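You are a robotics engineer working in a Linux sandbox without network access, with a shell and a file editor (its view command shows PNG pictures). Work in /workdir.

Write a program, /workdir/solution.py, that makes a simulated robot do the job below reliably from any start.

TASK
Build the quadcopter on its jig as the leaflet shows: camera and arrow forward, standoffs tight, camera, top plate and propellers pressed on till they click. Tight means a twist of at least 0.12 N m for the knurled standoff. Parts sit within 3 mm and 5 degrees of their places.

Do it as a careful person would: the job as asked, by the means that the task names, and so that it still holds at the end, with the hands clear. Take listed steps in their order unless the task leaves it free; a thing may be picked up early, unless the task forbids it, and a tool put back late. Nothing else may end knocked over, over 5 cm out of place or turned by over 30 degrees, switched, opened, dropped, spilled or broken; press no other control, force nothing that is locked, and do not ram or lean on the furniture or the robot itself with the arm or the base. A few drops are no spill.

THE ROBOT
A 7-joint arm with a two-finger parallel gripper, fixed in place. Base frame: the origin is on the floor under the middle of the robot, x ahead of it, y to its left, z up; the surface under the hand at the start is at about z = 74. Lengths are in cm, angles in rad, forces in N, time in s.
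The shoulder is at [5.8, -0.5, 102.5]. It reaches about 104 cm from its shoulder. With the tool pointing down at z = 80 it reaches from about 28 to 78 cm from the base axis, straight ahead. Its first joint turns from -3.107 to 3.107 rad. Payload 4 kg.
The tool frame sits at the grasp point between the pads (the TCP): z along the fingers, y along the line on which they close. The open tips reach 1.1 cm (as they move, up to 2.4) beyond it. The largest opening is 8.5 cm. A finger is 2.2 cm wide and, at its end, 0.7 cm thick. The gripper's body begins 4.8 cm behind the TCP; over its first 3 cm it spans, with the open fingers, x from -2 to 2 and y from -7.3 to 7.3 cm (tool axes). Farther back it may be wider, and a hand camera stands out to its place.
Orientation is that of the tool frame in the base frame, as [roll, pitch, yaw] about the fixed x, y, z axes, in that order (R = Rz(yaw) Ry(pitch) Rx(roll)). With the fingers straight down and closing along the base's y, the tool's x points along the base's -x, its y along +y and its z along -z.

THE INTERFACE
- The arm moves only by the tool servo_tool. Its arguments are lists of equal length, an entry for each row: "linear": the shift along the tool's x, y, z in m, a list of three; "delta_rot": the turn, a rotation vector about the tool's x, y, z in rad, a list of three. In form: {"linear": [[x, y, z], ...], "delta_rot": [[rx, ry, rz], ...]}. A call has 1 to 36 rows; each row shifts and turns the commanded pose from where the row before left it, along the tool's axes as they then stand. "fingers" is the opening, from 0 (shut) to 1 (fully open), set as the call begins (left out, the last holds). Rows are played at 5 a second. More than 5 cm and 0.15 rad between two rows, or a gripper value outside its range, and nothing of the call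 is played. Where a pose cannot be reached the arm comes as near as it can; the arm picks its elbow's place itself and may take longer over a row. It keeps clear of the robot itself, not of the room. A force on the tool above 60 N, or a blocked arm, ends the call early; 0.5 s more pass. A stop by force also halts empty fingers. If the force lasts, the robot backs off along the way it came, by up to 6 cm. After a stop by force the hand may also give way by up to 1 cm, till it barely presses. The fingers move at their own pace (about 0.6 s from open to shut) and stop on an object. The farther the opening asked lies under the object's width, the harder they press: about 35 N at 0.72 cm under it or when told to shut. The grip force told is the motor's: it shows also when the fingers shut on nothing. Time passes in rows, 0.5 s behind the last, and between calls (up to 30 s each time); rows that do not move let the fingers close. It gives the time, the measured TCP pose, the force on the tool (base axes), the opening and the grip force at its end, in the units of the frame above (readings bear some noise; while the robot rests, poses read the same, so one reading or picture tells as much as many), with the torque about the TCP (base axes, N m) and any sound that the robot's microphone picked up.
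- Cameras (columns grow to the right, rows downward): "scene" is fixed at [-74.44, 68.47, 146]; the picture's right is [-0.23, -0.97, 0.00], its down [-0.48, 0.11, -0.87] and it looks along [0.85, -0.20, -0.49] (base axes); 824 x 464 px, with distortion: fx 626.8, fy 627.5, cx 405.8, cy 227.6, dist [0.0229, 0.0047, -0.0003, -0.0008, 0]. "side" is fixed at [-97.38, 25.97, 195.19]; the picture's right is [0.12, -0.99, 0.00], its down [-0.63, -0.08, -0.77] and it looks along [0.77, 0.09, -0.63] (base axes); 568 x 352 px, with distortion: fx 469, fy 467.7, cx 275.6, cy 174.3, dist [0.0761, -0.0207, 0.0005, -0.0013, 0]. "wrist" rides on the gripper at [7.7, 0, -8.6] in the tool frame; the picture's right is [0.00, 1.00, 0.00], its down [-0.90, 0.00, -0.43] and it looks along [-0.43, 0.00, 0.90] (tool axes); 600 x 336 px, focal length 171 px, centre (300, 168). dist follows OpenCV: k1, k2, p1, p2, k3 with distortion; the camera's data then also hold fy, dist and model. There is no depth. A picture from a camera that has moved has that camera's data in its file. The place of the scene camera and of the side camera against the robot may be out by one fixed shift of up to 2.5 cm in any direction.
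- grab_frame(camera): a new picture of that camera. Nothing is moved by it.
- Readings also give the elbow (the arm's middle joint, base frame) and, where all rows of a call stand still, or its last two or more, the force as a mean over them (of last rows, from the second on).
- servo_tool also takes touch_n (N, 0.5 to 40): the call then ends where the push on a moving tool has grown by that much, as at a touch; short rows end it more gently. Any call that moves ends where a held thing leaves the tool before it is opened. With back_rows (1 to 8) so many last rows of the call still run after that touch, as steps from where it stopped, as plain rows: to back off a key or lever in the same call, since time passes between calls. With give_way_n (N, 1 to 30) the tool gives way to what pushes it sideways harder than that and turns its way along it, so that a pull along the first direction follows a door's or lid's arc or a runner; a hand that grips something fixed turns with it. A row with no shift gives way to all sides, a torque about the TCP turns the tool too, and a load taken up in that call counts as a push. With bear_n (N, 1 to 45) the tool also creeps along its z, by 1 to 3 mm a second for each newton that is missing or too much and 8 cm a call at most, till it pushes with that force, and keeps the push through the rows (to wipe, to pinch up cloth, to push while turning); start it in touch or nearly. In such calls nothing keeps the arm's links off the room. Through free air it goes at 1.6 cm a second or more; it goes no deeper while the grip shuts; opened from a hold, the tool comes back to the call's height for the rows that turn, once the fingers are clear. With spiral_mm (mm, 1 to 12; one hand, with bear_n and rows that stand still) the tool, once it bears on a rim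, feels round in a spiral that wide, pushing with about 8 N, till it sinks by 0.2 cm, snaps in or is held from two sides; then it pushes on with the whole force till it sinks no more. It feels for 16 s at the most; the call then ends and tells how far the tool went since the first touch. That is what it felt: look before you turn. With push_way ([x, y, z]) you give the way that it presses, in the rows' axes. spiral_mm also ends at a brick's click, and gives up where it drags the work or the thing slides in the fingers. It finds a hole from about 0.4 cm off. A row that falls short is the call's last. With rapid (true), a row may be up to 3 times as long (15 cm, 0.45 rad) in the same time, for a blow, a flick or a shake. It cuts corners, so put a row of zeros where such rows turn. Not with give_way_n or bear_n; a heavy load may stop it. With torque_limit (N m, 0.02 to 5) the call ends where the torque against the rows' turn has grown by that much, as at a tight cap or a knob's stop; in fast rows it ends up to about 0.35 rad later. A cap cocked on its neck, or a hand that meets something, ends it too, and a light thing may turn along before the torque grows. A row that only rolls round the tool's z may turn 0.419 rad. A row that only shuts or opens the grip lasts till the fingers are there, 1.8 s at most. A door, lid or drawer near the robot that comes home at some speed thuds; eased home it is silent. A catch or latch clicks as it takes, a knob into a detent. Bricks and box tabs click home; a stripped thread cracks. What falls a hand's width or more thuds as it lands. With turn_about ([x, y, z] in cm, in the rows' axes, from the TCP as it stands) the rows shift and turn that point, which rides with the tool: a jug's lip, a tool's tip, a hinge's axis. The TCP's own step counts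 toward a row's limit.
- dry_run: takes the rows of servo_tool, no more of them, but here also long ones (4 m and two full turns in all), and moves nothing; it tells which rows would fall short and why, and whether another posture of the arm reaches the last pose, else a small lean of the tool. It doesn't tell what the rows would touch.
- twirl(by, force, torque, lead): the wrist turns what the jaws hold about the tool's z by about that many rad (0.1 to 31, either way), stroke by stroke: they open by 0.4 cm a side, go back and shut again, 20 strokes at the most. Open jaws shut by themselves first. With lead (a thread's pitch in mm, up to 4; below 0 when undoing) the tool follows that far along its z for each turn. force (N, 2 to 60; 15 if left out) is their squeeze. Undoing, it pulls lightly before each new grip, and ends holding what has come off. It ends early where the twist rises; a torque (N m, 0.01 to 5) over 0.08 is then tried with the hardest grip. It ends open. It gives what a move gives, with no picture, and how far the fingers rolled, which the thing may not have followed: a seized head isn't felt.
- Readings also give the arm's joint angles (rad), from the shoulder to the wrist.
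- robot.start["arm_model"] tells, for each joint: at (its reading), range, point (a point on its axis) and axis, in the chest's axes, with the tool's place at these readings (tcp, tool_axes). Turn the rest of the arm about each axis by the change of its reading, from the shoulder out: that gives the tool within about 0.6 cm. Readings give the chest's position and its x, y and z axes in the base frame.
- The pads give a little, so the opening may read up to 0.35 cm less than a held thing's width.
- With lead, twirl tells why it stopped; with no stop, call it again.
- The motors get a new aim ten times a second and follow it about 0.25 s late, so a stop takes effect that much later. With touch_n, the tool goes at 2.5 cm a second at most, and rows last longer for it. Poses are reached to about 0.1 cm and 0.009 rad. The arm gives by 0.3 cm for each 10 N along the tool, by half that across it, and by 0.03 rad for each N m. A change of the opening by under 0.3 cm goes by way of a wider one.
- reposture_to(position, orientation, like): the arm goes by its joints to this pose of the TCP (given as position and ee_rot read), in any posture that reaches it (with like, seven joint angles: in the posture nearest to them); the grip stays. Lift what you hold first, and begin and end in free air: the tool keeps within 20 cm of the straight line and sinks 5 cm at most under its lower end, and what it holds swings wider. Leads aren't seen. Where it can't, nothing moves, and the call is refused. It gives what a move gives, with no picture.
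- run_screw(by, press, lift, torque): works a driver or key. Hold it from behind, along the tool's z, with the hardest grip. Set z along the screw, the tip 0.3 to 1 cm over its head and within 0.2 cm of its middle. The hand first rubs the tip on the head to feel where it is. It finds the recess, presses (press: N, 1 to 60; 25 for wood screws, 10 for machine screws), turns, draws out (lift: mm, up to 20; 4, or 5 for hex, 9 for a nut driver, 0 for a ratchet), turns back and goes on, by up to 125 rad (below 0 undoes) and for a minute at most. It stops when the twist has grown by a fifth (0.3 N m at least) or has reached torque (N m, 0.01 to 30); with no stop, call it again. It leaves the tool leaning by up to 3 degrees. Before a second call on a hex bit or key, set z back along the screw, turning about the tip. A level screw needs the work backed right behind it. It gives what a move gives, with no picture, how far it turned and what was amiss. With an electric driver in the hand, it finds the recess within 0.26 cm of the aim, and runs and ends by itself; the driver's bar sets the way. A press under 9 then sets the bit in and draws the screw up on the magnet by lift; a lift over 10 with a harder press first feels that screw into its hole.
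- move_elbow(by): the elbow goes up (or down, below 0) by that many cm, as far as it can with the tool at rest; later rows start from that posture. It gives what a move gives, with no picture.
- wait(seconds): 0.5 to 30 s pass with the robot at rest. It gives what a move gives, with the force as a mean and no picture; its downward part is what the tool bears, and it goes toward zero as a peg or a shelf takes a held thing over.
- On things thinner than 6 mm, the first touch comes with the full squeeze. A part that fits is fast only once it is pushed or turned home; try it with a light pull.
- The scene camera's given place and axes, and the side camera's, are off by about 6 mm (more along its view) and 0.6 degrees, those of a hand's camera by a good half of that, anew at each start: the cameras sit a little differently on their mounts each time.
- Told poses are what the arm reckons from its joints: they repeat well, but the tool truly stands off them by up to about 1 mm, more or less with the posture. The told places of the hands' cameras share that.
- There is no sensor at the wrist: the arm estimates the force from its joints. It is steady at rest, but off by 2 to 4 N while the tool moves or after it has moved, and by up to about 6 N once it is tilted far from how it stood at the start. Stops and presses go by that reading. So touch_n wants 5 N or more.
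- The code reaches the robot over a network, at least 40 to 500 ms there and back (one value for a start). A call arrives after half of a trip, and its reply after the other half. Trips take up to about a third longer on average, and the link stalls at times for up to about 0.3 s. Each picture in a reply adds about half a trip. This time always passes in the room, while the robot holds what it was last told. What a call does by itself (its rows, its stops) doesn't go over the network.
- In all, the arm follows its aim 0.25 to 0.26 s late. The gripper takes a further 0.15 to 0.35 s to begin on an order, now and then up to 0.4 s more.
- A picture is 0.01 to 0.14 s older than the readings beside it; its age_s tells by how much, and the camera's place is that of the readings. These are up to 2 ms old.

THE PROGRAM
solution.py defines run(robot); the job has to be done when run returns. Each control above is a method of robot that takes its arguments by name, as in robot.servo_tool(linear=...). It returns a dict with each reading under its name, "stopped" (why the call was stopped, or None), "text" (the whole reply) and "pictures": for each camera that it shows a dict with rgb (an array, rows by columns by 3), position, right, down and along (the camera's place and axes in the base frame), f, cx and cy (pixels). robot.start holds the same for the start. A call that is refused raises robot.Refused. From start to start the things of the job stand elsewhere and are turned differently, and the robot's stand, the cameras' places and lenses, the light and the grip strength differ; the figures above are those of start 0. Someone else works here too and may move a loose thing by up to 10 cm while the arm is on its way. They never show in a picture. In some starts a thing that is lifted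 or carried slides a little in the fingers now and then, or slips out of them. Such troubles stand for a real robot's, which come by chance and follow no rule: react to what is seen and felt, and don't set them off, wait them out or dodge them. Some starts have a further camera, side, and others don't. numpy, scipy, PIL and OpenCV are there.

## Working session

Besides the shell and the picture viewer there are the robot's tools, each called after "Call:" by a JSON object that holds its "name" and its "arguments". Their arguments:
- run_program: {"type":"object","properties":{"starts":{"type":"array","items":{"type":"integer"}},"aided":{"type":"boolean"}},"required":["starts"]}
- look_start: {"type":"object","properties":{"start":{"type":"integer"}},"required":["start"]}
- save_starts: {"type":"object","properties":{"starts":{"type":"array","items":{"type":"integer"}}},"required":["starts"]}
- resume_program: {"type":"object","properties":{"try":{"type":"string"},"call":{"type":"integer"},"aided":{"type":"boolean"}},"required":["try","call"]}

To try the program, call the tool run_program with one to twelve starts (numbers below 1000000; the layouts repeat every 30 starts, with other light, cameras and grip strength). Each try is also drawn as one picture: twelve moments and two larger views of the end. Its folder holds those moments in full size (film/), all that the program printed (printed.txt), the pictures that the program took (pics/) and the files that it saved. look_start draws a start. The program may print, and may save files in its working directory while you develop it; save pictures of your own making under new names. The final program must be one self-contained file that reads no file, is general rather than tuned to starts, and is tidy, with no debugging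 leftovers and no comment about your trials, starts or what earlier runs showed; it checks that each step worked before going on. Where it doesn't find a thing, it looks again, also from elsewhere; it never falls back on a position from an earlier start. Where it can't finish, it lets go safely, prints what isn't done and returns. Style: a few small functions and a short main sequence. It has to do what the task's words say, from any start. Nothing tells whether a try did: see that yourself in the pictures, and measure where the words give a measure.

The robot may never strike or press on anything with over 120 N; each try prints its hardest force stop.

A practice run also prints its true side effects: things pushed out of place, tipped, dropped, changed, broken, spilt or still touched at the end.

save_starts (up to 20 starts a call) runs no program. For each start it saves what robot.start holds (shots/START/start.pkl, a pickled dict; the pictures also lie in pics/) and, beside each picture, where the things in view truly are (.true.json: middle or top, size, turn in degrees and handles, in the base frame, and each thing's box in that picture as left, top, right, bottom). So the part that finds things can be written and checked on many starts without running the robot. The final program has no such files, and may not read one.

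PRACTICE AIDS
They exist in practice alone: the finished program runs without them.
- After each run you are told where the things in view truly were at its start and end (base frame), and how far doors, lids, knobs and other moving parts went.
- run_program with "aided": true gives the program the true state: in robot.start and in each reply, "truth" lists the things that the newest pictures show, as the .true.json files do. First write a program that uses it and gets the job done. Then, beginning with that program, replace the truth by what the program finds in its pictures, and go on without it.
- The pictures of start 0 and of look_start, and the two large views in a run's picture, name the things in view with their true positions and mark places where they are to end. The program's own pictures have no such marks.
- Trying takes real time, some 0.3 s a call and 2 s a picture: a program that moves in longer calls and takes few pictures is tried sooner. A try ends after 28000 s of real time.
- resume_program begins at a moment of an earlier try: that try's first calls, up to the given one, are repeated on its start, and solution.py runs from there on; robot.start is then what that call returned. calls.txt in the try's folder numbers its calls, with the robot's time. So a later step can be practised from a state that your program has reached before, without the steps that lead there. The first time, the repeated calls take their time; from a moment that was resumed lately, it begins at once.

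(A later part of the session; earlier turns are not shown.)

Call:
{"name": "run_program", "arguments": {"starts": [1,3,4], "aided": true}}

```text
start 1: the program ran to its end; ended at 1562 s after 679 calls; force stops 0; side effects: none; picture: runs/011_start1/film.png
truly, at the start (base frame, cm): studded bottom plate middle [80.3, 12.8, 77.9], turned 131.0 degrees; red motor arm middle [30.3, 44.3, 77.1], turned 163.0 degrees; blue motor arm middle [35.1, 50.3, 77.1], turned 135.0 degrees; red motor arm middle [35.0, 25.2, 75.6], turned 133.0 degrees; blue motor arm middle [48.2, 33.5, 76.2], turned -163.0 degrees; clamp plate middle [68.6, 2.0, 76.6], turned 167.0 degrees; blue speed controller board middle [58.1, 10.8, 75.6], turned -45.0 degrees; green flight controller board middle [64.2, 4.8, 75.9], turned -32.0 degrees; knurled standoff middle [50.5, 48.5, 75.6], turned -80.0 degrees; knurled standoff middle [35.2, 57.1, 76.1], turned 34.0 degrees; knurled standoff middle [21.2, 64.7, 75.6], turned -20.0 degrees; knurled standoff middle [30.4, 72.6, 75.6], turned -42.0 degrees; orange nose camera middle [53.9, 6.9, 75.1], turned 24.0 degrees; antenna top plate middle [70.1, -5.3, 74.9], turned -1.0 degrees; red propeller middle [9.0, 56.2, 74.8], turned -124.0 degrees; blue propeller middle [45.3, 12.0, 74.9], turned -15.0 degrees
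truly, at the end (base frame, cm): studded bottom plate middle [50.8, 29.6, 79.0], turned 134.0 degrees; red motor arm middle [42.3, 29.5, 78.4], turned -179.0 degrees; blue motor arm middle [50.7, 21.1, 78.4], turned -90.0 degrees; red motor arm middle [59.2, 29.5, 78.4], turned 0.0 degrees; blue motor arm middle [50.9, 38.1, 78.4], turned 89.0 degrees; clamp plate middle [49.9, 28.6, 78.4], turned -46.0 degrees; blue speed controller board middle [58.1, 10.8, 75.6], turned -45.0 degrees; green flight controller board middle [64.0, 4.8, 75.6], turned -33.0 degrees; knurled standoff middle [50.7, 25.1, 79.1], turned 69.0 degrees; knurled standoff middle [55.3, 29.5, 79.1], turned -132.0 degrees; knurled standoff middle [50.9, 34.1, 79.1], turned -25.0 degrees; knurled standoff middle [18.4, 63.5, 74.7], turned -51.0 degrees; orange nose camera middle [53.9, 6.9, 75.1], turned 24.0 degrees; antenna top plate middle [70.1, -5.3, 74.9], turned -1.0 degrees; red propeller middle [9.0, 56.2, 74.8], turned -124.0 degrees; blue propeller middle [45.3, 12.0, 74.9], turned -15.0 degrees
-0.3] [-3.  1.  2.]
[149]  fit standoff (0.3 -46.6 0.89 y-79 t92) sup 0.82 T(1 0 -1 t90)
[149]  plan aside at 0.0 2.1 3.0 w 1.6 lean 90 cost 3.97
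[150]  fit standoff (0.3 -46.6 0.93 y-80 t92) sup 0.87 T(1 0 -2 t90)
[150]  shut 1.48 of 1.60 [-0.  0.  0.]
[151]  held [-1.4 -1.3 2.9 0.0 1.1 -0.6] sup 0.82 w 1.48 T(2 1 1 t90)
[152]  held [-0.4 0.5 0.2 0.0 -0.6 -0.0] sup 0.86 w 1.48 T(2 2 3 t89)
[152]  aside (-0.4 -46.7 0.80 y-78 t90) [-0.1 -0.8 -1.4 -0.1 0.1 0.2] [-2. -1.  0.]
[154]  fit standoff (-0.6 -46.7 0.92 y-79 t92) sup 0.84 T(1 0 -1 t90)
[154]  plan aside at 0.0 2.1 3.0 w 1.6 lean 90 cost 4.04
[155]  fit standoff (-0.6 -46.7 0.97 y-78 t93) sup 0.85 T(1 0 -2 t90)
[155]  shut 1.48 of 1.60 [-2.  1.  2.]
[156]  held [-1.9 -0.8 3.0 -0.0 2.0 0.0] sup 0.85 w 1.48 T(2 2 2 t90)
[157]  held [-0.4 0.7 0.1 -0.0 -0.9 -0.2] sup 0.86 w 1.48 T(2 2 2 t89)
[157]  aside (-0.4 -46.3 0.80 y-103 t90) [0.3 0.3 -1.3 0.2 -0.1 0.2] [-3. -0.  1.]
[159]  fit standoff (-0.8 -46.3 0.89 y-102 t92) sup 0.89 T(0 1 -1 t90)
[159]  plan aside at -0.5 2.0 3.0 w 1.6 lean 90 cost 3.96
[160]  fit standoff (-0.8 -46.3 0.86 y-102 t91) sup 0.90 T(0 0 -1 t90)
[160]  shut 1.48 of 1.60 [-2. -1. -1.]
[161]  held [-2.5 -1.1 1.7 0.0 0.6 0.6] sup 0.82 w 1.48 T(2 1 1 t90)
[162]  held [-0.2 0.0 0.6 -0.0 -1.5 -0.4] sup 0.86 w 1.48 T(3 1 1 t90)
[162]  aside (0.6 -45.8 0.80 y-82 t90) [0.3 -0.2 -1.0 -0.0 0.2 0.1] [-2.  2.  0.]
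[164]  fit standoff (0.3 -46.0 1.01 y-81 t94) sup 0.86 T(1 0 -2 t90)
[164]  plan aside at 0.0 2.1 3.0 w 1.6 lean 90 cost 4.01
[165]  fit standoff (0.4 -46.0 0.89 y-82 t92) sup 0.84 T(1 1 -1 t90)
[165]  shut 1.48 of 1.60 [-1.  0.  0.]
[166]  held [-0.5 -1.1 1.9 -0.0 1.7 0.2] sup 0.85 w 1.48 T(1 2 2 t90)
[167]  held [-0.9 -0.2 1.1 0.0 -1.5 -0.5] sup 0.85 w 1.48 T(2 2 2 t90)
[167]  aside (0.6 -45.8 0.80 y-85 t90) [0.2 -0.4 -1.7 -0.1 -0.0 0.2] [-1.  1.  1.]
[169]  fit standoff (0.4 -45.8 0.96 y-85 t93) sup 0.87 T(2 -0 -2 t90)
[169]  plan aside at 0.0 1.8 3.0 w 1.6 lean 90 cost 4.00
[170]  fit standoff (0.4 -45.9 0.90 y-85 t92) sup 0.89 T(2 -0 -1 t90)
[170]  shut 1.48 of 1.60 [-0. -0.  1.]
[171]  held [-1.7 -1.0 1.8 0.0 0.8 0.5] sup 0.83 w 1.48 T(2 2 1 t90)
[172]  held [-0.7 0.0 0.1 0.0 -1.3 -0.4] sup 0.84 w 1.48 T(2 1 2 t89)
[172]  aside (0.6 -47.2 0.80 y-97 t90) [-0.4 -0.1 -1.8 0.0 0.3 0.1] [-1. -1.  2.]
Not fitted: standoff, camera, speed controller, flight controller, top plate, blue propeller, red propeller, blue propeller, red propeller
.
.
.
.
.
.
.
.
.
.
.
.
 built 9 t 1562 cpu 40

start 3: the program ran to its end; ended at 2261 s after 1023 calls; force stops 0; side effects: none; picture: runs/011_start3/film.png
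truly, at the start (base frame, cm): studded bottom plate middle [68.1, 14.6, 77.6], turned 57.0 degrees; red motor arm middle [56.9, 29.4, 76.2], turned -150.0 degrees; blue motor arm middle [20.8, 71.3, 75.6], turned -75.0 degrees; red motor arm middle [44.1, 32.8, 76.2], turned 87.0 degrees; blue motor arm middle [39.2, 70.5, 75.6], turned 143.0 degrees; clamp plate middle [78.6, 7.9, 75.4], turned -44.0 degrees; blue speed controller board middle [60.9, 13.7, 75.6], turned -41.0 degrees; green flight controller board middle [66.4, 8.4, 75.6], turned -44.0 degrees; knurled standoff middle [23.8, 42.5, 75.6], turned 36.0 degrees; knurled standoff middle [18.3, 47.5, 75.6], turned 38.0 degrees; knurled standoff middle [31.9, 61.2, 75.6], turned 130.0 degrees; knurled standoff middle [46.7, 45.9, 75.6], turned 163.0 degrees; orange nose camera middle [92.1, 12.8, 75.1], turned -66.0 degrees; antenna top plate middle [73.5, -6.0, 74.9], turned -159.0 degrees; red propeller middle [12.0, 56.9, 74.8], turned 57.0 degrees; blue propeller middle [46.7, 14.1, 75.9], turned -45.0 degrees
truly, at the end (base frame, cm): studded bottom plate middle [54.3, 33.1, 79.0], turned 45.0 degrees; red motor arm middle [45.8, 32.9, 78.4], turned -179.0 degrees; blue motor arm middle [54.3, 41.6, 78.4], turned 90.0 degrees; red motor arm middle [62.8, 33.2, 78.4], turned 1.0 degrees; blue motor arm middle [54.4, 24.6, 78.4], turned -89.0 degrees; clamp plate middle [53.4, 32.2, 78.4], turned -45.0 degrees; blue speed controller board middle [54.6, 33.4, 78.0], turned -45.0 degrees; green flight controller board middle [54.3, 33.1, 78.8], turned -45.0 degrees; knurled standoff middle [58.8, 33.1, 79.1], turned -74.0 degrees; knurled standoff middle [49.8, 33.1, 79.1], turned 11.0 degrees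; knurled standoff middle [54.3, 37.6, 79.1], turned 136.0 degrees; knurled standoff middle [54.3, 28.6, 79.1], turned 94.0 degrees; orange nose camera middle [50.0, 28.7, 78.7], turned -45.0 degrees; antenna top plate middle [54.3, 33.1, 81.7], turned -136.0 degrees; red propeller middle [41.9, 43.1, 74.8], turned -133.0 degrees; blue propeller middle [54.5, 19.1, 80.1], turned 89.0 degrees
 0.00
[217]  fit red propeller (2.9 -16.1 0.09 y2 t0) sup 0.91 T(-1 -1 -2 t0)
[217]  shut 1.80 of 1.80 [ 1.  1. -2.]
[218]  held [0.1 1.1 -0.1 -0.1 0.4 -0.0] sup 0.87 w 1.80 T(-1 0 -1 t0)
[219]  held [7.0 -0.5 -7.1 -2.0 2.6 0.8] sup 0.69 w 1.80 T(-9 1 -9 t0)
[219] !! the part has shifted in the fingers 
[219]  aside (2.0 -16.0 0.00 y-2 t0) [0.1 0.5 7.9 -0.1 0.0 -0.2] [-1. -4.  6.]
[221]  fit red propeller (2.8 -16.0 0.05 y179 t0) sup 0.90 T(-1 0 -1 t0)
[221]  plan direct at 0.0 0.0 2.5 w 1.8 lean 0 cost 0.00
[222]  fit red propeller (2.8 -16.0 0.06 y179 t0) sup 0.91 T(-1 0 -1 t0)
[222]  shut 1.80 of 1.80 [ 2. -0.  0.]
[223]  held [0.4 -0.2 -0.3 0.0 0.3 -0.0] sup 0.87 w 1.80 T(-2 -1 -2 t0)
[224]  held [7.3 -0.6 -7.5 -2.1 2.3 0.8] sup 0.68 w 1.80 T(-9 1 -8 t0)
[224] !! the part has shifted in the fingers 
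[224]  aside (17.0 -37.0 0.00 y-97 t0) [0.4 0.5 8.5 0.2 0.1 0.1] [0. 0. 3.]
[226]  fit red propeller (17.0 -35.9 0.03 y-96 t0) sup 0.93 T(-2 0 -1 t0)
[226]  plan direct at 0.0 0.0 2.5 w 1.8 lean 0 cost 0.00
[227]  fit red propeller (17.0 -36.0 0.04 y-96 t0) sup 0.94 T(-2 0 -1 t0)
[227]  shut 1.80 of 1.80 [ 2. -2.  1.]
[228]  held [-0.1 1.3 -0.3 -0.2 0.1 -0.0] sup 0.90 w 1.80 T(-1 1 -1 t0)
[229]  held [8.8 -0.8 -6.6 -2.6 2.5 0.8] sup 0.65 w 1.80 T(-8 0 -7 t0)
[229] !! the part has shifted in the fingers 
[229]  aside (18.0 -36.0 0.00 y99 t0) [-0.0 0.0 7.3 0.1 0.1 -0.3] [-1. -3.  4.]
[231]  fit red propeller (17.9 -36.7 0.03 y-81 t0) sup 0.90 T(-2 1 -1 t0)
[231]  plan direct at 0.0 0.0 2.5 w 1.8 lean 0 cost 0.00
[232]  fit red propeller (18.0 -36.7 0.01 y-81 t0) sup 0.92 T(-2 1 -1 t0)
[232]  shut 1.80 of 1.80 [ 1. -1. -1.]
[233]  held [0.1 0.9 -0.8 0.1 0.1 0.0] sup 0.88 w 1.80 T(-1 1 -2 t0)
[234]  held [7.5 -0.8 -4.6 -2.1 1.3 0.5] sup 0.74 w 1.80 T(-6 -0 -6 t0)
[234] !! the part has shifted in the fingers 
[234]  aside (1.0 -16.0 0.00 y178 t0) [0.0 -0.0 5.6 -0.1 -0.2 0.2] [ 2. -1.  3.]
[236]  fit red propeller (1.5 -15.9 0.05 y-1 t0) sup 0.90 T(-1 -0 -1 t0)
[236]  plan direct at -0.0 -0.0 2.5 w 1.8 lean 0 cost 0.00
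[237]  fit red propeller (1.5 -15.9 0.06 y-1 t0) sup 0.91 T(-1 -1 -1 t0)
[237]  shut 1.80 of 1.80 [-1. -1. -1.]
[238]  held [0.2 0.8 -0.0 -0.3 0.2 0.0] sup 0.87 w 1.80 T(-1 -1 -2 t0)
[239]  held [6.3 -0.5 -5.9 -2.1 1.3 0.6] sup 0.67 w 1.80 T(-8 1 -7 t1)
[239] !! the part has shifted in the fingers 
[239]  aside (1.0 -16.0 0.00 y1 t0) [0.6 -0.2 6.7 0.3 -0.0 0.2] [-2. -2.  6.]
Not fitted: red propeller
.
.
.
.
.
.
.
.
.
.
.
.
 built 17 t 2260 cpu 50

start 4: the program ran to its end; ended at 1138 s after 574 calls; force stops 0; side effects: none; picture: runs/011_start4/film.png
truly, at the start (base frame, cm): studded bottom plate middle [39.5, -32.5, 77.7], turned -7.0 degrees; red motor arm middle [52.4, -10.3, 76.2], turned 179.0 degrees; blue motor arm middle [50.3, -20.3, 76.2], turned -21.0 degrees; red motor arm middle [38.1, 23.5, 75.6], turned 89.0 degrees; blue motor arm middle [57.8, 11.5, 77.1], turned -78.0 degrees; clamp plate middle [45.4, -65.1, 75.3], turned -127.0 degrees; blue speed controller board middle [43.7, -33.1, 76.1], turned -90.0 degrees; green flight controller board middle [52.0, -34.8, 74.4], turned -112.0 degrees; knurled standoff middle [53.8, 27.4, 75.6], turned 165.0 degrees; knurled standoff middle [36.6, 10.9, 75.6], turned 41.0 degrees; knurled standoff middle [73.2, 16.8, 75.6], turned 59.0 degrees; knurled standoff middle [46.4, 32.0, 75.6], turned -121.0 degrees; orange nose camera middle [37.1, -49.7, 75.1], turned 157.0 degrees; antenna top plate middle [50.7, -61.1, 74.9], turned -134.0 degrees; red propeller middle [37.9, -7.5, 74.8], turned 95.0 degrees; blue propeller middle [33.0, -23.0, 75.9], turned -90.0 degrees
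truly, at the end (base frame, cm): studded bottom plate middle [51.8, -15.0, 79.0], turned -1.0 degrees; red motor arm middle [45.8, -9.0, 78.4], turned 136.0 degrees; blue motor arm middle [57.9, -9.0, 78.4], turned 45.0 degrees; red motor arm middle [57.6, -21.1, 78.4], turned -46.0 degrees; blue motor arm middle [45.7, -20.8, 78.4], turned -136.0 degrees; clamp plate middle [50.5, -15.0, 78.4], turned -91.0 degrees; blue speed controller board middle [44.0, -33.2, 75.6], turned -90.0 degrees; green flight controller board middle [52.0, -34.8, 74.4], turned -112.0 degrees; knurled standoff middle [53.8, 27.4, 75.6], turned 165.0 degrees; knurled standoff middle [48.6, -18.1, 79.1], turned 134.0 degrees; knurled standoff middle [62.7, 4.7, 74.8], turned 95.0 degrees; knurled standoff middle [46.4, 32.0, 75.6], turned -121.0 degrees; orange nose camera middle [37.1, -49.7, 75.1], turned 157.0 degrees; antenna top plate middle [50.7, -61.1, 74.9], turned -134.0 degrees; red propeller middle [37.9, -7.5, 74.8], turned 95.0 degrees; blue propeller middle [33.0, -23.0, 75.9], turned -90.0 degrees
 t94) sup 0.82 T(-1 1 -2 t90)
[108]  plan aside at -0.5 2.0 3.0 w 1.6 lean 90 cost 4.80
[109]  fit standoff (-10.4 -18.8 0.85 y-84 t91) sup 0.82 T(-0 1 -2 t90)
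[109]  shut 1.19 of 1.60 [-1. -1.  8.]
[109] !! the part slipped out stopped in row 4: the held thing left the tool
[109] look round [-13.4 -18.3   1. ]
[114]  fit standoff (-9.3 -19.6 0.95 y-85 t93) sup 0.81 T(-0 0 -1 t90)
[114] !! no way to take the part 
[114] look round [ -6.2 -24.1   1. ]
[119]  fit standoff (-9.4 -19.7 1.15 y-90 t97) sup 0.72 T(-1 0 -2 t90)
[119] !! no way to take the part 
[119] look round [ -7.2 -25.1   1. ]
[124]  fit standoff (-9.3 -19.6 0.98 y-85 t93) sup 0.74 T(-1 0 -1 t90)
[124] !! no way to take the part 
[124] look round [ -8.5 -25.7   1. ]
[129]  fit standoff (-9.3 -19.5 1.03 y-84 t94) sup 0.77 T(-0 0 -1 t90)
[129] !! no way to take the part 
[129] look round [ -9.8 -26.2   1. ]
[134]  fit standoff (-9.3 -19.6 1.11 y94 t96) sup 0.75 T(-0 0 -2 t90)
[134] !! no way to take the part 
[134] look round [-10.8 -26.3   1. ]
[139]  fit standoff (-9.3 -19.6 1.11 y-83 t96) sup 0.70 T(0 0 -2 t90)
[139] !! no way to take the part 
[139] look round [-11.7 -26.1   1. ]
[144]  fit standoff (-9.4 -19.6 1.27 y-85 t99) sup 0.75 T(-0 0 -3 t90)
[144] !! no way to take the part 
[144] look round [-12.5 -26.1   1. ]
[149]  fit standoff (-9.4 -19.6 1.22 y-85 t98) sup 0.75 T(-0 1 -2 t90)
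[149] !! no way to take the part 
[149] look round [-13.1 -25.9   1. ]
[154]  fit standoff (-9.3 -19.6 0.61 y-88 t83) sup 0.74 T(0 1 -0 t90)
[154] !! no way to take the part 
[154] look round [-13.6 -25.7   1. ]
[159]  fit standoff (-9.3 -19.6 0.94 y-83 t93) sup 0.84 T(0 0 -1 t90)
[159] !! no way to take the part 
[159] look round [-14.  -25.4   1. ]
[164]  fit standoff (-9.3 -19.6 0.70 y-87 t87) sup 0.80 T(0 0 -0 t90)
[164] !! no way to take the part 
[164] look round [-14.2 -25.3   1. ]
[169]  fit standoff (-9.3 -19.6 0.80 y-84 t90) sup 0.82 T(0 -0 -0 t90)
[169] !! no way to take the part 
[169] look round [-14.5 -25.2   1. ]
[174]  fit standoff (-9.3 -19.6 0.68 y-84 t87) sup 0.82 T(0 0 -0 t90)
[174] !! no way to take the part 
[174] look round [-14.7 -25.2   1. ]
[179]  fit standoff (-9.3 -19.6 0.66 y-87 t86) sup 0.76 T(0 1 -0 t90)
[179] !! no way to take the part 
[179] look round [-14.8 -25.    1. ]
Not fitted: standoff, standoff, standoff, camera, speed controller, flight controller, top plate, blue propeller, red propeller, blue propeller, red propeller
.
.
.
.
.
.
.
.
.
.
.
.
 built 7 t 1137 cpu 64
```

```bash
cd /workdir/runs && cut -c1-230 011_start3/printed.txt | head -230
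```

```text
[1] jig 0.65 (54.3 33.0 74.46 y-135 t0)
[7] calibrated (54.4 33.1 74.00 y-135 t0) [0.2 -2.5 5.8 0.2 -0.3 0.1] [np.float64(0.64), np.float64(0.71), np.float64(0.88), np.float64(0.83), np.float64(0.81), np.float64(0.82), np.float64(0.9)]
[22] leaflet (-18.9 -0.2 0.00 y-4 t0) missing [] weak [('camera', np.float64(0.26))]
[22] == bottom plate t 67 cpu 17
[24]  fit red arm (-7.4 6.7 0.60 y-16 t0) sup 0.86 T(-1 0 -0 t0)
[24]  plan aside at 14.0 -0.0 3.2 w 2.8 lean 0 cost 0.50
[25]  fit red arm (-7.4 6.7 0.61 y-16 t0) sup 0.86 T(-1 0 -0 t0)
[25]  shut 2.76 of 2.82 [ 2. -2.  1.]
[26]  held [0.2 0.4 -0.2 0.4 0.5 -0.6] sup 0.90 w 2.76 T(-1 -0 -0 t1)
[27]  held [-0.2 -1.3 -0.9 0.5 -0.2 0.0] sup 0.96 w 2.76 T(-1 -0 -1 t0)
[27]  aside (6.4 -51.2 -0.00 y-27 t0) [-0.7 0.3 1.2 0.3 0.2 0.1] [ 0. -1.  4.]
[29]  fit red arm (13.7 -1.4 0.57 y-138 t0) sup 0.86 T(-1 -0 0 t0)
[29]  plan aside at 10.6 -0.0 2.4 w 1.8 lean 0 cost 0.48
[30]  fit red arm (13.7 -1.4 0.60 y-138 t0) sup 0.87 T(-1 0 0 t0)
[30]  shut 1.84 of 1.82 [ 0. -0. -1.]
[31]  held [0.4 -1.3 0.3 0.3 -0.6 0.3] sup 0.84 w 1.84 T(-1 1 0 t0)
[32]  held [0.7 0.1 -0.6 -0.1 -0.4 -0.0] sup 0.85 w 1.84 T(-2 0 -0 t0)
[32]  aside (21.1 -27.6 -0.00 y-97 t0) [-0.0 0.6 0.4 0.4 0.2 0.0] [-0. -0.  3.]
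[34]  fit bottom plate (4.0 22.9 1.21 y12 t14) sup 0.62 T(-1 0 0 t14)
[34]  plan direct at 3.2 -0.0 3.6 w 6.8 lean 0 cost 0.27
[35]  fit bottom plate (4.0 22.9 1.21 y12 t14) sup 0.62 T(-1 0 0 t14)
[35]  shut 6.76 of 6.76 [-0. -0.  1.]
[36]  held [0.3 0.7 -0.5 0.0 0.5 -0.7] sup 0.94 w 6.76 T(-1 0 -0 t14)
[37]  held [-0.1 -0.2 -0.1 -0.1 0.1 -0.1] sup 0.82 w 6.76 T(-0 -0 -0 t0)
[37]  down [-0.2 0.1 0.8 0.1 -0.3 -0.0] [-3. -2.  4.] 
[38]  end [-0.1 -0.1 -0.4 0.2 -0.2 -0.1] sup 0.82 col 0.86 T(-1 0 -1 t0)
[38] == blue arm t 188 cpu 21
[40]  fit blue arm (-17.0 -28.7 0.01 y-82 t0) sup 0.91 T(-1 1 -0 t0)
[40]  plan direct at 13.8 0.2 3.4 w 2.8 lean 20 cost 2.30
[41]  fit blue arm (-17.0 -28.7 0.06 y-82 t0) sup 0.90 T(-1 1 -1 t0)
[41]  shut 2.80 of 2.82 [ 3. -3. -1.]
[42]  held [0.2 -0.8 0.5 0.6 -0.2 0.4] sup 0.80 w 2.80 T(-1 1 -0 t0)
[43]  held [1.0 2.5 -0.7 -0.2 0.1 0.2] sup 0.87 w 2.80 T(-2 0 -0 t1)
[43]  down [0.2 -0.4 0.9 0.0 0.2 0.0] [ 2. -2.  2.] 
[44]  end [-0.3 -1.0 -0.4 0.3 0.0 0.2] sup 0.83 col 0.66 T(-0 -1 0 t0)
[44] == red arm t 228 cpu 22
[46]  fit red arm (21.1 -27.6 0.07 y-97 t1) sup 0.90 T(-1 0 -0 t0)
[46]  plan direct at 7.8 0.0 2.4 w 1.8 lean 0 cost 0.32
[47]  fit red arm (21.1 -27.6 0.03 y-97 t0) sup 0.92 T(-1 0 -0 t0)
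[47]  shut 1.88 of 1.82 [ 0. -3. -0.]
[48]  held [-0.0 0.7 0.0 0.1 -0.0 -0.4] sup 0.94 w 1.88 T(-1 1 -1 t0)
[49]  held [2.3 -0.9 -0.3 0.0 0.2 0.1] sup 0.87 w 1.88 T(-1 0 -1 t0)
[49]  down [0.0 0.0 0.6 0.0 -0.2 -0.0] [ 1. -0.  2.] 
[50]  end [1.3 0.1 3.3 0.6 -1.7 0.0] sup 0.85 col 0.80 T(-1 0 0 t0)
[50] == blue arm t 265 cpu 24
[52]  fit blue arm (-7.6 -58.1 0.06 y60 t0) sup 0.88 T(-1 -0 -1 t0)
[52]  plan direct at 14.0 -0.0 3.2 w 2.8 lean 0 cost 0.50
[53]  fit blue arm (-7.6 -58.1 0.04 y60 t0) sup 0.89 T(-1 -0 -0 t0)
[53]  shut 2.76 of 2.82 [ 0. -2.  1.]
[54]  held [-0.1 0.1 -0.0 -0.3 0.1 -0.2] sup 0.93 w 2.76 T(-2 0 -1 t0)
[55]  held [3.1 -1.1 0.2 0.1 -0.3 0.0] sup 0.89 w 2.76 T(-1 -0 -0 t1)
[55]  down [0.4 0.5 0.6 -0.0 0.0 0.1] [ 1. -2.  2.] 
[56]  end [-0.0 1.2 -0.8 0.4 -0.7 -0.4] sup 0.80 col 0.73 T(-1 1 0 t0)
[56] == red arm t 305 cpu 24
[58]  fit red arm (6.4 -51.1 0.01 y-27 t0) sup 0.92 T(-1 -0 -0 t0)
[58]  plan direct at 7.8 -0.0 2.4 w 1.8 lean 0 cost 0.00
[59]  fit red arm (6.4 -51.1 0.02 y-27 t0) sup 0.91 T(-1 -0 -0 t0)
[59]  shut 1.84 of 1.82 [ 2. -2.  0.]
[60]  held [-0.1 -0.5 -0.3 0.1 -0.5 0.0] sup 0.88 w 1.84 T(-1 -0 -0 t0)
[61]  held [-2.2 -0.2 1.1 0.4 0.9 -0.0] sup 0.89 w 1.84 T(1 0 1 t1)
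[61]  down [-0.5 0.5 45.5 0.2 -0.3 -0.1] [-2.  0.  1.] stopped in row 5: TOUCH
[61]  bear 10 {'spiral_mm': 3} [-2. -3.  6.] the tool went since the first touch: [-0.02, 0.0, -0.04]
[61]  after [-1.2 0.9 -1.3 -0.0 0.2 0.1]
[62]  end [0.0 0.2 0.4 -0.3 -0.9 0.1] sup 0.84 col 0.73 T(-0 0 0 t0)
[62] == clamp plate t 360 cpu 25
[64]  fit clamp plate (-0.6 35.0 0.36 y1 t3) sup 0.82 T(-1 0 0 t3)
[64]  plan direct at 1.4 -0.0 3.0 w 3.3 lean 0 cost 0.56
[65]  fit clamp plate (-0.6 35.0 0.33 y1 t3) sup 0.78 T(-1 0 0 t3)
[65]  shut 3.36 of 3.33 [0. 0. 1.]
[66]  held [0.1 0.3 0.3 0.1 -0.3 -0.0] sup 0.88 w 3.36 T(-2 -1 -0 t3)
[67]  held [0.0 0.5 0.0 -0.1 0.4 0.0] sup 0.94 w 3.36 T(-1 -0 1 t0)
[67]  down [0.1 0.3 -0.1 0.0 -0.1 -0.2] [-2. -1.  3.] 
[68]  end [0.2 0.5 0.9 -0.5 -0.2 -0.1] sup 0.69 col 0.91 T(-2 -0 0 t0)
[68] == standoff t 397 cpu 27
[70]  fit standoff (-3.7 -14.4 0.03 y-48 t0) sup 0.82 T(-1 0 -0 t0)
[70]  plan direct at 0.0 0.0 4.3 w 1.6 lean 0 cost 0.00
[71]  fit standoff (-3.7 -14.4 0.02 y-52 t0) sup 0.84 T(-1 0 -0 t0)
[71]  shut 1.48 of 1.60 [ 1. -0.  3.]
[72]  held [-0.5 1.3 0.5 -0.3 -0.5 0.0] sup 0.75 w 1.48 T(-1 1 0 t0)
[73]  held [0.5 -0.1 0.7 0.3 0.4 0.0] sup 0.68 w 1.48 T(-1 1 1 t1)
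[73]  down [-0.1 -0.5 4.5 0.0 -0.0 -0.2] [ 2. -1.  1.] stopped in row 18: TOUCH
[73]  twirl [-3.0 0.2 3.2 0.4 0.0  fingers rolled: 12.008 / strokes: 5
[73]  twirl [-2.9 -1.3 2.6 1.0 -0. fingers rolled: 12.008 / strokes: 5
[73]  twirl [-1.8 -1.0 3.0 1.1 -1. fingers rolled: 12.008 / strokes: 6
[73]  twirl [-3.1 0.5 2.9 2.3 1.5  fingers rolled: 2.129 / strokes: 4 / stopped: the twist at the wrist rose to the torque asked for
[74]  end [0.4 0.3 0.5 -0.5 0.0 0.1] sup 0.74 col 0.60 T(-1 0 0 t0)
[74] == standoff t 614 cpu 28
[76]  fit standoff (14.9 -28.3 0.00 y134 t0) sup 0.90 T(-1 -0 0 t0)
[76]  plan direct at -0.0 -0.0 4.3 w 1.6 lean 0 cost 0.00
[77]  fit standoff (14.9 -28.3 0.03 y145 t0) sup 0.93 T(-1 0 -0 t0)
[77]  shut 1.56 of 1.60 [-1. -1.  1.]
[78]  held [-0.9 1.4 1.2 0.1 0.2 -0.0] sup 0.81 w 1.56 T(-1 1 1 t0)
[79]  held [1.6 -0.9 0.5 -0.2 1.0 0.0] sup 0.72 w 1.56 T(0 -0 1 t0)
[79]  down [-0.2 0.7 4.0 0.1 -0.2 0.0] [ 0. -4.  1.] stopped in row 18: TOUCH
[79]  twirl [-2.8 -1.4 2.9 -3.1 -0 fingers rolled: 12.008 / strokes: 5
[79]  twirl [-2.5 -1.4 0.6 -2.9 -0 fingers rolled: 12.008 / strokes: 5
[79]  twirl [-1.8 -0.3 -0.8 -1.3 - fingers rolled: 12.008 / strokes: 5
[79]  twirl [-1.9 -1.3 -0.4 -1.3 - fingers rolled: 1.047 / strokes: 4 / stopped: it turns too hard, or the strokes slip, at about 0.19 N m
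[79]  twirl [-2.0 -1.5 -0.4 -1.3 - fingers rolled: 0.035 / strokes: 2 / stopped: the twist at the wrist rose to the torque asked for
[80]  end [0.4 -0.5 -0.2 -0.7 0.3 0.0] sup 0.88 col 0.67 T(-1 -1 0 t0)
[80] == standoff t 850 cpu 29
[82]  fit standoff (-4.1 -35.8 0.02 y-131 t0) sup 0.82 T(-1 -0 -0 t0)
[82]  plan direct at 0.0 0.0 4.3 w 1.6 lean 0 cost 0.00
[83]  fit standoff (-4.1 -35.8 0.00 y-128 t0) sup 0.84 T(-1 -1 0 t0)
[83]  shut 1.52 of 1.60 [ 1. -2. -1.]
[84]  held [-0.2 0.5 -0.1 -0.0 0.6 -0.0] sup 0.74 w 1.52 T(-1 -0 1 t0)
[85]  held [-0.5 0.5 -0.4 0.4 0.1 -0.1] sup 0.55 w 1.48 T(-1 0 -0 t1)
[85]  down [0.1 -0.0 5.3 0.2 0.2 0.1] [-0. -2.  1.] stopped in row 18: TOUCH
[85]  twirl [-2.9 0.8 4.0 -0.7 -1. fingers rolled: 12.008 / strokes: 5
[85]  twirl [-3.0 -0.7 3.1 -1.6 -1 fingers rolled: 12.008 / strokes: 5
[85]  twirl [-2.1 -1.7 1.4 -1.5 -0 fingers rolled: 12.008 / strokes: 6
[85]  twirl [-1.0 -1.1 1.6 -0.4 1. fingers rolled: 2.112 / strokes: 4 / stopped: the twist at the wrist rose to the torque asked for
[86]  end [-0.6 -0.3 -0.4 -0.6 -0.5 0.3] sup 0.69 col 0.35 T(-1 0 0 t0)
[86] == standoff t 1070 cpu 29
[88]  fit standoff (15.3 -35.6 0.04 y58 t0) sup 0.84 T(-1 1 -0 t0)
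[88]  plan direct at -0.0 -0.0 4.3 w 1.6 lean 0 cost 0.00
[89]  fit standoff (15.3 -35.7 0.05 y54 t1) sup 0.85 T(-1 0 -0 t0)
[89]  shut 1.56 of 1.60 [ 0. -1.  2.]
[90]  held [-0.2 0.2 0.8 -0.2 0.1 0.0] sup 0.71 w 1.56 T(-1 0 0 t0)
[91]  held [-0.3 0.1 -0.1 -0.3 0.3 0.0] sup 0.63 w 1.56 T(-1 1 0 t0)
[91]  down [0.4 0.4 5.4 -0.1 -0.1 -0.1] [-0.  1.  1.] stopped in row 18: TOUCH
[91]  twirl [-1.4 1.8 4.1 -1.4 1.4 fingers rolled: 12.008 / strokes: 5
[91]  twirl [-2.7 1.8 3.4 -0.6 1.1 fingers rolled: 12.008 / strokes: 5
[91]  twirl [-2.3 1.0 1.7 0.8 0.7  fingers rolled: 12.008 / strokes: 5
[91]  twirl [-2.2 0.8 1.1 0.7 -0.0 fingers rolled: 2.147 / strokes: 4 / stopped: the twist at the wrist rose to the torque asked for
[92]  end [-0.3 -0.0 0.6 -0.4 -0.3 0.1] sup 0.68 col 0.37 T(-1 0 0 t0)
[92] == camera t 1288 cpu 30
[94]  fit camera (-12.9 41.3 0.10 y-21 t0) sup 0.88 T(-2 -0 -0 t0)
[94]  plan aside at 1.3 -0.0 2.7 w 1.8 lean 40 cost 1.20
[95]  fit camera (-13.0 41.2 0.16 y-21 t4) sup 0.88 T(-1 -0 -1 t0)
[95]  shut 1.92 of 1.78 [-1. -0.  1.]
[96]  held [1.2 0.1 -0.9 -0.1 -0.1 1.0] sup 0.56 w 1.92 T(-2 -0 -3 t1)
[97]  held [-1.7 0.9 -1.0 0.2 -0.3 1.1] sup 0.58 w 1.92 T(-1 -0 -2 t3)
[97]  aside (1.8 19.5 -0.00 y66 t0) [0.5 -0.7 3.7 0.1 0.0 -0.0] [-1. -3.  1.]
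[99]  fit camera (1.8 19.6 0.02 y68 t0) sup 0.94 T(-1 -0 1 t0)
[99]  plan direct at 0.0 -0.0 3.3 w 1.8 lean 0 cost 0.23
[100]  fit camera (1.8 19.6 0.05 y67 t0) sup 0.93 T(-1 -0 0 t0)
[100]  shut 1.88 of 1.78 [ 0. -0.  1.]
[101]  held [0.3 0.3 -1.5 0.0 1.6 -0.0] sup 0.74 w 1.88 T(-1 -0 -1 t0)
[102]  held [1.6 -0.3 0.0 -0.5 -0.9 -0.3] sup 0.79 w 1.88 T(-2 -0 -1 t2)
[102] !! the part has shifted in the fingers 
[102]  aside (1.4 18.0 -0.00 y1 t0) [0.5 0.2 2.1 0.1 -0.3 -0.3] [-1. -1.  5.]
[104]  fit camera (1.5 18.0 0.12 y0 t0) sup 0.89 T(-2 0 -0 t0)
[104]  plan direct at 0.0 -0.0 3.3 w 1.8 lean 0 cost 0.23
[105]  fit camera (1.5 18.0 0.13 y1 t0) sup 0.89 T(-1 -0 -1 t0)
[105]  shut 1.92 of 1.78 [ 1. -0.  0.]
[106]  held [0.1 1.5 0.3 0.1 -0.9 -0.1] sup 0.66 w 1.92 T(-1 -1 -0 t1)
[107]  held [-0.3 -0.3 -0.4 -0.2 0.8 -0.2] sup 0.65 w 1.88 T(-1 -0 -1 t1)
[107]  down [0.1 -0.5 2.0 0.0 0.3 0.2] [ 0. -1.  2.] heard: snap / stopped in row 6: TOUCH
[107]  bear 25 {} [-6. -5. 24.] 
[107]  pressed [0.3 -0.5 2.0 -0.1 0.2 0.2]
[107]  bear 35.0 {} [-8. -7. 34.] 
[107]  pressed [0.6 -0.2 1.8 -0.0 -0.2 0.3]
[108]  end [0.6 0.9 2.9 2.7 -0.3 2.8] sup 0.68 col 0.67 T(-1 -0 2 t0)
[108] == speed controller t 1392 cpu 33
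[110]  fit speed controller (9.5 18.3 1.20 y4 t0) sup 0.87 T(-1 -0 -0 t0)
[110]  plan direct at 0.0 -0.0 2.3 w 3.7 lean 0 cost 0.30
[111]  fit speed controller (9.5 18.3 1.21 y4 t0) sup 0.88 T(-1 -0 -0 t0)
[111]  shut 3.72 of 3.70 [ 0. -2.  0.]
[112]  held [0.2 1.1 -0.4 0.4 -0.3 -0.4] sup 0.85 w 3.72 T(-1 0 0 t0)
[113]  held [0.5 -0.1 -0.5 -0.2 0.1 -0.1] sup 0.83 w 3.72 T(-1 -0 -1 t1)
[113] !! the part has shifted in the fingers 
[113]  aside (1.9 17.6 0.00 y-106 t0) [-0.2 0.1 0.8 -0.1 0.1 -0.1] [ 1. -1.  2.]
[115]  fit speed controller (1.7 17.6 -0.00 y-107 t0) sup 0.89 T(-1 -1 -0 t0)
[115]  plan direct at 0.0 -0.0 2.3 w 3.7 lean 0 cost 0.30
[116]  fit speed controller (1.7 17.6 -0.00 y-107 t0) sup 0.90 T(-1 -1 -0 t0)
[116]  shut 3.68 of 3.70 [ 1. -0.  0.]
[117]  held [-0.3 -1.9 0.6 0.5 -0.2 0.3] sup 0.81 w 3.68 T(-1 -0 1 t0)
[118]  held [1.9 2.3 -2.0 -0.4 0.4 -0.2] sup 0.77 w 3.68 T(-1 -1 -1 t0)
[118] !! the part has shifted in the fingers 
[118]  aside (1.1 17.6 0.00 y-72 t0) [0.0 -0.3 1.2 -0.1 -0.2 -0.2] [2. 1. 0.]
[120]  fit speed controller (1.0 17.5 -0.00 y-72 t0) sup 0.94 T(-1 -0 -0 t0)
[120]  plan direct at 0.0 -0.0 2.3 w 3.7 lean 0 cost 0.30
[121]  fit speed controller (1.0 17.5 -0.00 y-72 t0) sup 0.93 T(-1 -0 -0 t0)
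[121]  shut 3.72 of 3.70 [-2.  0. -2.]
[122]  held [0.6 -1.3 -0.5 0.4 -0.8 -0.5] sup 0.85 w 3.72 T(-2 -0 -1 t0)
[123]  held [0.4 1.8 -1.1 -0.3 0.7 0.0] sup 0.83 w 3.72 T(-1 -1 -2 t1)
[123] !! the part has shifted in the fingers 
[123]  aside (2.0 18.6 0.00 y-93 t0) [-0.0 0.2 1.3 -0.0 -0.1 0.2] [ 1. -2.  3.]
[125]  fit speed controller (1.8 18.5 -0.00 y-93 t0) sup 0.92 T(-1 0 -0 t0)
[125]  plan direct at 0.0 -0.0 2.3 w 3.7 lean 0 cost 0.30
[126]  fit speed controller (1.8 18.5 0.02 y-93 t0) sup 0.92 T(-1 0 -0 t0)
[126]  shut 3.68 of 3.70 [ 1. -2. -1.]
[127]  held [0.0 -1.3 0.1 0.6 -0.4 0.4] sup 0.84 w 3.68 T(-1 -1 0 t0)
[128]  held [0.7 2.1 -1.2 -0.2 0.4 -0.1] sup 0.84 w 3.68 T(-1 -1 -1 t1)
[128]  down [0.3 0.2 2.1 -0.2 -0.0 -0.1] [ 1. -1.  3.] 
[129]  end [-0.2 0.0 0.4 -0.7 0.8 0.3] sup 0.83 col 0.82 T(-1 0 1 t0)
[129] == flight controller t 1530 cpu 37
[131]  fit flight controller (8.9 26.0 1.19 y1 t0) sup 0.78 T(-1 -0 0 t0)
[131]  plan direct at 0.0 -0.0 2.3 w 3.7 lean 0 cost 0.30
[132]  fit flight controller (8.9 26.0 1.18 y1 t0) sup 0.78 T(-1 -0 0 t0)
[132]  shut 3.68 of 3.70 [-0. -0. -1.]
[133]  held [-0.4 0.3 -0.4 -0.1 0.1 -0.2] sup 0.64 w 3.68 T(-1 -0 -0 t1)
[134]  held [0.4 0.3 -0.5 -0.1 -0.4 -0.1] sup 0.66 w 3.68 T(-1 -0 0 t0)
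[134]  down [0.3 -0.2 1.7 0.0 -0.2 0.1] [-1. -1.  5.] 
[135]  end [0.1 0.2 1.5 0.1 0.9 0.0] sup 0.82 col 0.53 T(-1 0 1 t0)
[135] == top plate t 1560 cpu 38
[137]  fit top plate (14.0 41.2 0.00 y-114 t0) sup 0.98 T(-2 -0 2 t0)
[137]  plan direct at 0.0 0.0 2.5 w 4.0 lean 0 cost 0.00
[138]  fit top plate (14.0 41.2 0.01 y-114 t0) sup 0.92 T(-2 -0 1 t0)
[138]  shut 3.96 of 4.00 [ 1. -2.  0.]
[139]  held [-0.6 0.4 -0.1 -0.3 -0.1 -0.0] sup 0.65 w 3.96 T(-1 -0 1 t0)
[140]  held [-0.5 0.3 0.6 -0.3 -0.3 -0.1] sup 0.61 w 3.96 T(-1 -0 1 t0)
[140]  down [-0.1 -0.2 0.6 -0.4 -0.5 -0.2] [-0. -2.  7.] heard: snap
[140]  bear 25 {} [-6. -6. 24.] 
[140]  pressed [-0.1 -0.2 0.6 -0.2 -0.5 -0.3]
[140]  bear 35.0 {} [-10.  -8.  35.] 
[140]  pressed [-0.1 -0.1 0.6 -0.0 -0.6 -0.2]
[141]  end [-0.2 -0.1 0.4 -0.8 -0.6 -0.1] sup 0.65 col 0.86 T(-1 0 3 t0)
[141] == blue propeller t 1599 cpu 38
[143]  fit blue propeller (18.8 8.0 1.17 y90 t0) sup 0.90 T(-1 -1 -1 t0)
[143]  plan direct at 0.0 0.0 2.5 w 1.8 lean 0 cost 0.03
[144]  fit blue propeller (18.8 8.0 1.10 y90 t0) sup 0.91 T(-1 -0 -1 t0)
[144]  shut 1.76 of 1.80 [-1. -2. -0.]
[145]  held [-0.2 -0.7 -0.0 -0.2 -0.5 -0.2] sup 0.84 w 1.76 T(-1 -0 -0 t1)
[146]  held [-0.2 2.3 1.5 -0.3 -1.9 -0.5] sup 0.74 w 1.76 T(-0 0 1 t1)
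[146]  down [-0.1 0.1 6.5 -0.2 -0.1 0.1] [ 2. -1.  1.] stopped in row 6: TOUCH
[146]  bear 25 {} [-4. -5. 24.] 
[146]  pressed [1.6 0.3 -2.6 0.0 -0.5 -0.0]
[146]  bear 35.0 {} [-9. -5. 34.] 
[146]  pressed [1.5 0.3 -2.6 -0.0 -0.4 -0.0]
[147]  end [1.8 0.5 0.9 0.3 1.4 -1.2] sup 0.82 col 0.65 T(1 0 0 t0)
[147] == red propeller t 1640 cpu 39
[149]  fit red propeller (18.8 -8.0 1.16 y-90 t0) sup 0.93 
[149]  plan direct at 0.0 0.0 2.5 w 1.8 lean 0 cost 0.60
[150]  fit red propeller (18.8 -8.0 1.16 y-90 t0) sup 0.93 
[150]  shut 1.76 of 1.80 [ 1. -1. -1.]
[151]  held [-0.2 0.7 -0.2 -0.0 0.2 -0.8] sup 0.82 w 1.76 
[152]  held [2.4 -1.7 -0.3 0.5 -0.7 -0.2] sup 0.90 w 1.76 
[152]  down [0.3 1.0 0.1 0.1 -0.0 -0.0] [ 2. -1.  2.] heard: snap
```

```bash
cd /workdir/runs && cut -c1-200 011_start3/printed.txt | sed -n 231,275p; ls 011_start3 | grep -v pkl; grep -n "snap" 011_start3/printed.txt | wc -l; sed -n 1,30p 011_start3/calls.txt | cut -c1-200
```

```text
[152]  bear 25 {} [-8. -6. 25.] 
[152]  pressed [0.9 1.1 0.1 0.3 -0.4 -0.1]
[152]  bear 35.0 {} [-10.  -7.  34.] 
[152]  pressed [1.4 1.5 -0.9 0.6 -0.8 -0.1]
[153]  end [0.9 1.6 -0.4 -1.6 -0.0 -0.3] sup 0.87 col 0.77 
[153] == blue propeller t 1680 cpu 40
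[155]  fit blue propeller (15.0 24.4 0.10 y99 t0) sup 0.88 
[155]  plan direct at 0.0 0.0 2.5 w 1.8 lean 0 cost 0.07
[156]  fit blue propeller (15.0 24.4 0.11 y99 t0) sup 0.89 
[156]  shut 1.76 of 1.80 [-1. -1.  1.]
[157]  held [-0.3 -1.1 0.6 0.3 -0.4 -0.0] sup 0.86 w 1.76 
[158]  held [-0.1 2.2 0.6 0.2 -1.3 -0.3] sup 0.77 w 1.76 
[158]  down [0.3 0.2 -0.1 -0.2 -0.0 -0.0] [ 0. -2.  3.] 
[158]  bear 25 {} [-5. -8. 26.] heard: snap
[158]  pressed [0.8 1.1 -1.2 0.3 -0.0 -0.0]
[158]  bear 35.0 {} [-7. -9. 35.] 
[158]  pressed [1.3 1.4 -1.3 0.5 -0.3 -0.3]
[159]  end [-0.3 1.0 0.1 0.2 1.2 -0.1] sup 0.90 col 0.74 
[159] == red propeller t 1721 cpu 40
[161]  fit red propeller (13.1 -46.8 0.04 y12 t0) sup 0.95 T(-1 0 -1 t0)
[161]  plan direct at -0.0 -0.0 2.5 w 1.8 lean 0 cost 0.00
[162]  fit red propeller (13.1 -46.8 0.10 y12 t0) sup 0.96 T(-1 -0 -2 t0)
[162]  shut 1.80 of 1.80 [ 0. -2.  0.]
[163]  held [0.1 1.3 0.0 -0.3 0.3 -0.0] sup 0.87 w 1.80 T(-2 0 -1 t0)
[164]  held [5.3 -0.8 -4.9 -1.8 1.3 0.5] sup 0.73 w 1.80 T(-6 0 -6 t0)
[164] !! the part has shifted in the fingers 
[164]  aside (5.0 -16.0 0.00 y2 t0) [0.5 0.2 6.0 0.1 0.1 -0.0] [ 0. -2.  3.]
[166]  fit red propeller (5.5 -15.9 0.06 y2 t0) sup 0.91 T(-1 -0 -1 t0)
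[166]  plan direct at -0.0 -0.0 2.5 w 1.8 lean 0 cost 0.00
[167]  fit red propeller (5.5 -15.9 0.07 y2 t0) sup 0.92 T(-1 -0 -1 t0)
[167]  shut 1.80 of 1.80 [-1. -2.  0.]
[168]  held [0.3 0.9 -0.1 -0.3 0.1 -0.0] sup 0.88 w 1.80 T(-2 -0 -2 t0)
[169]  held [7.3 -0.8 -7.4 -2.3 2.7 0.8] sup 0.67 w 1.80 T(-8 0 -8 t0)
[169] !! the part has shifted in the fingers 
[169]  aside (5.0 -16.0 0.00 y-3 t0) [0.1 -0.1 8.3 -0.1 -0.2 -0.1] [-1. -3.  5.]
[171]  fit red propeller (5.8 -16.0 0.06 y-2 t0) sup 0.89 T(-2 0 -1 t0)
[171]  plan direct at -0.0 -0.0 2.5 w 1.8 lean 0 cost 0.00
[172]  fit red propeller (5.8 -16.0 0.06 y-2 t0) sup 0.90 T(-2 0 -1 t0)
[172]  shut 1.80 of 1.80 [ 2. -3.  1.]
[173]  held [0.2 0.8 0.2 -0.1 0.0 -0.0] sup 0.85 w 1.80 T(-1 -0 -1 t0)
[174]  held [7.3 -0.3 -7.7 -1.9 3.1 0.8] sup 0.69 w 1.80 T(-9 1 -8 t0)
[174] !! the part has shifted in the fingers 
[174]  aside (2.0 -16.0 0.00 y2 t0) [0.2 0.3 8.2 0.2 0.0 -0.2] [ 1. -3.  3.]
[176]  fit red propeller (2.8 -16.0 0.00 y3 t0) sup 0.89 T(-2 0 -1 t0)
[176]  plan direct at -0.0 -0.0 2.5 w 1.8 lean 0 cost 0.00
calls.txt
film
film.png
pics
printed.txt
solution.py
4
1 7.0 s reposture_to
2 7.9 s servo_tool
3 8.1 s grab_frame
4 10.9 s servo_tool
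5 11.1 s grab_frame
6 14.4 s servo_tool
7 14.6 s grab_frame
8 17.9 s servo_tool
9 18.1 s grab_frame
10 23.0 s servo_tool
11 23.1 s grab_frame
12 26.3 s servo_tool
13 26.5 s grab_frame
14 29.9 s servo_tool
15 30.0 s grab_frame
16 34.5 s servo_tool
17 34.7 s grab_frame
18 37.0 s servo_tool
19 37.2 s grab_frame
20 38.9 s servo_tool
21 39.0 s grab_frame
22 40.6 s servo_tool
23 40.8 s grab_frame
24 43.2 s servo_tool
25 43.3 s grab_frame
26 44.9 s servo_tool
27 45.1 s grab_frame
28 46.8 s servo_tool
29 47.0 s grab_frame
30 49.3 s servo_tool
```

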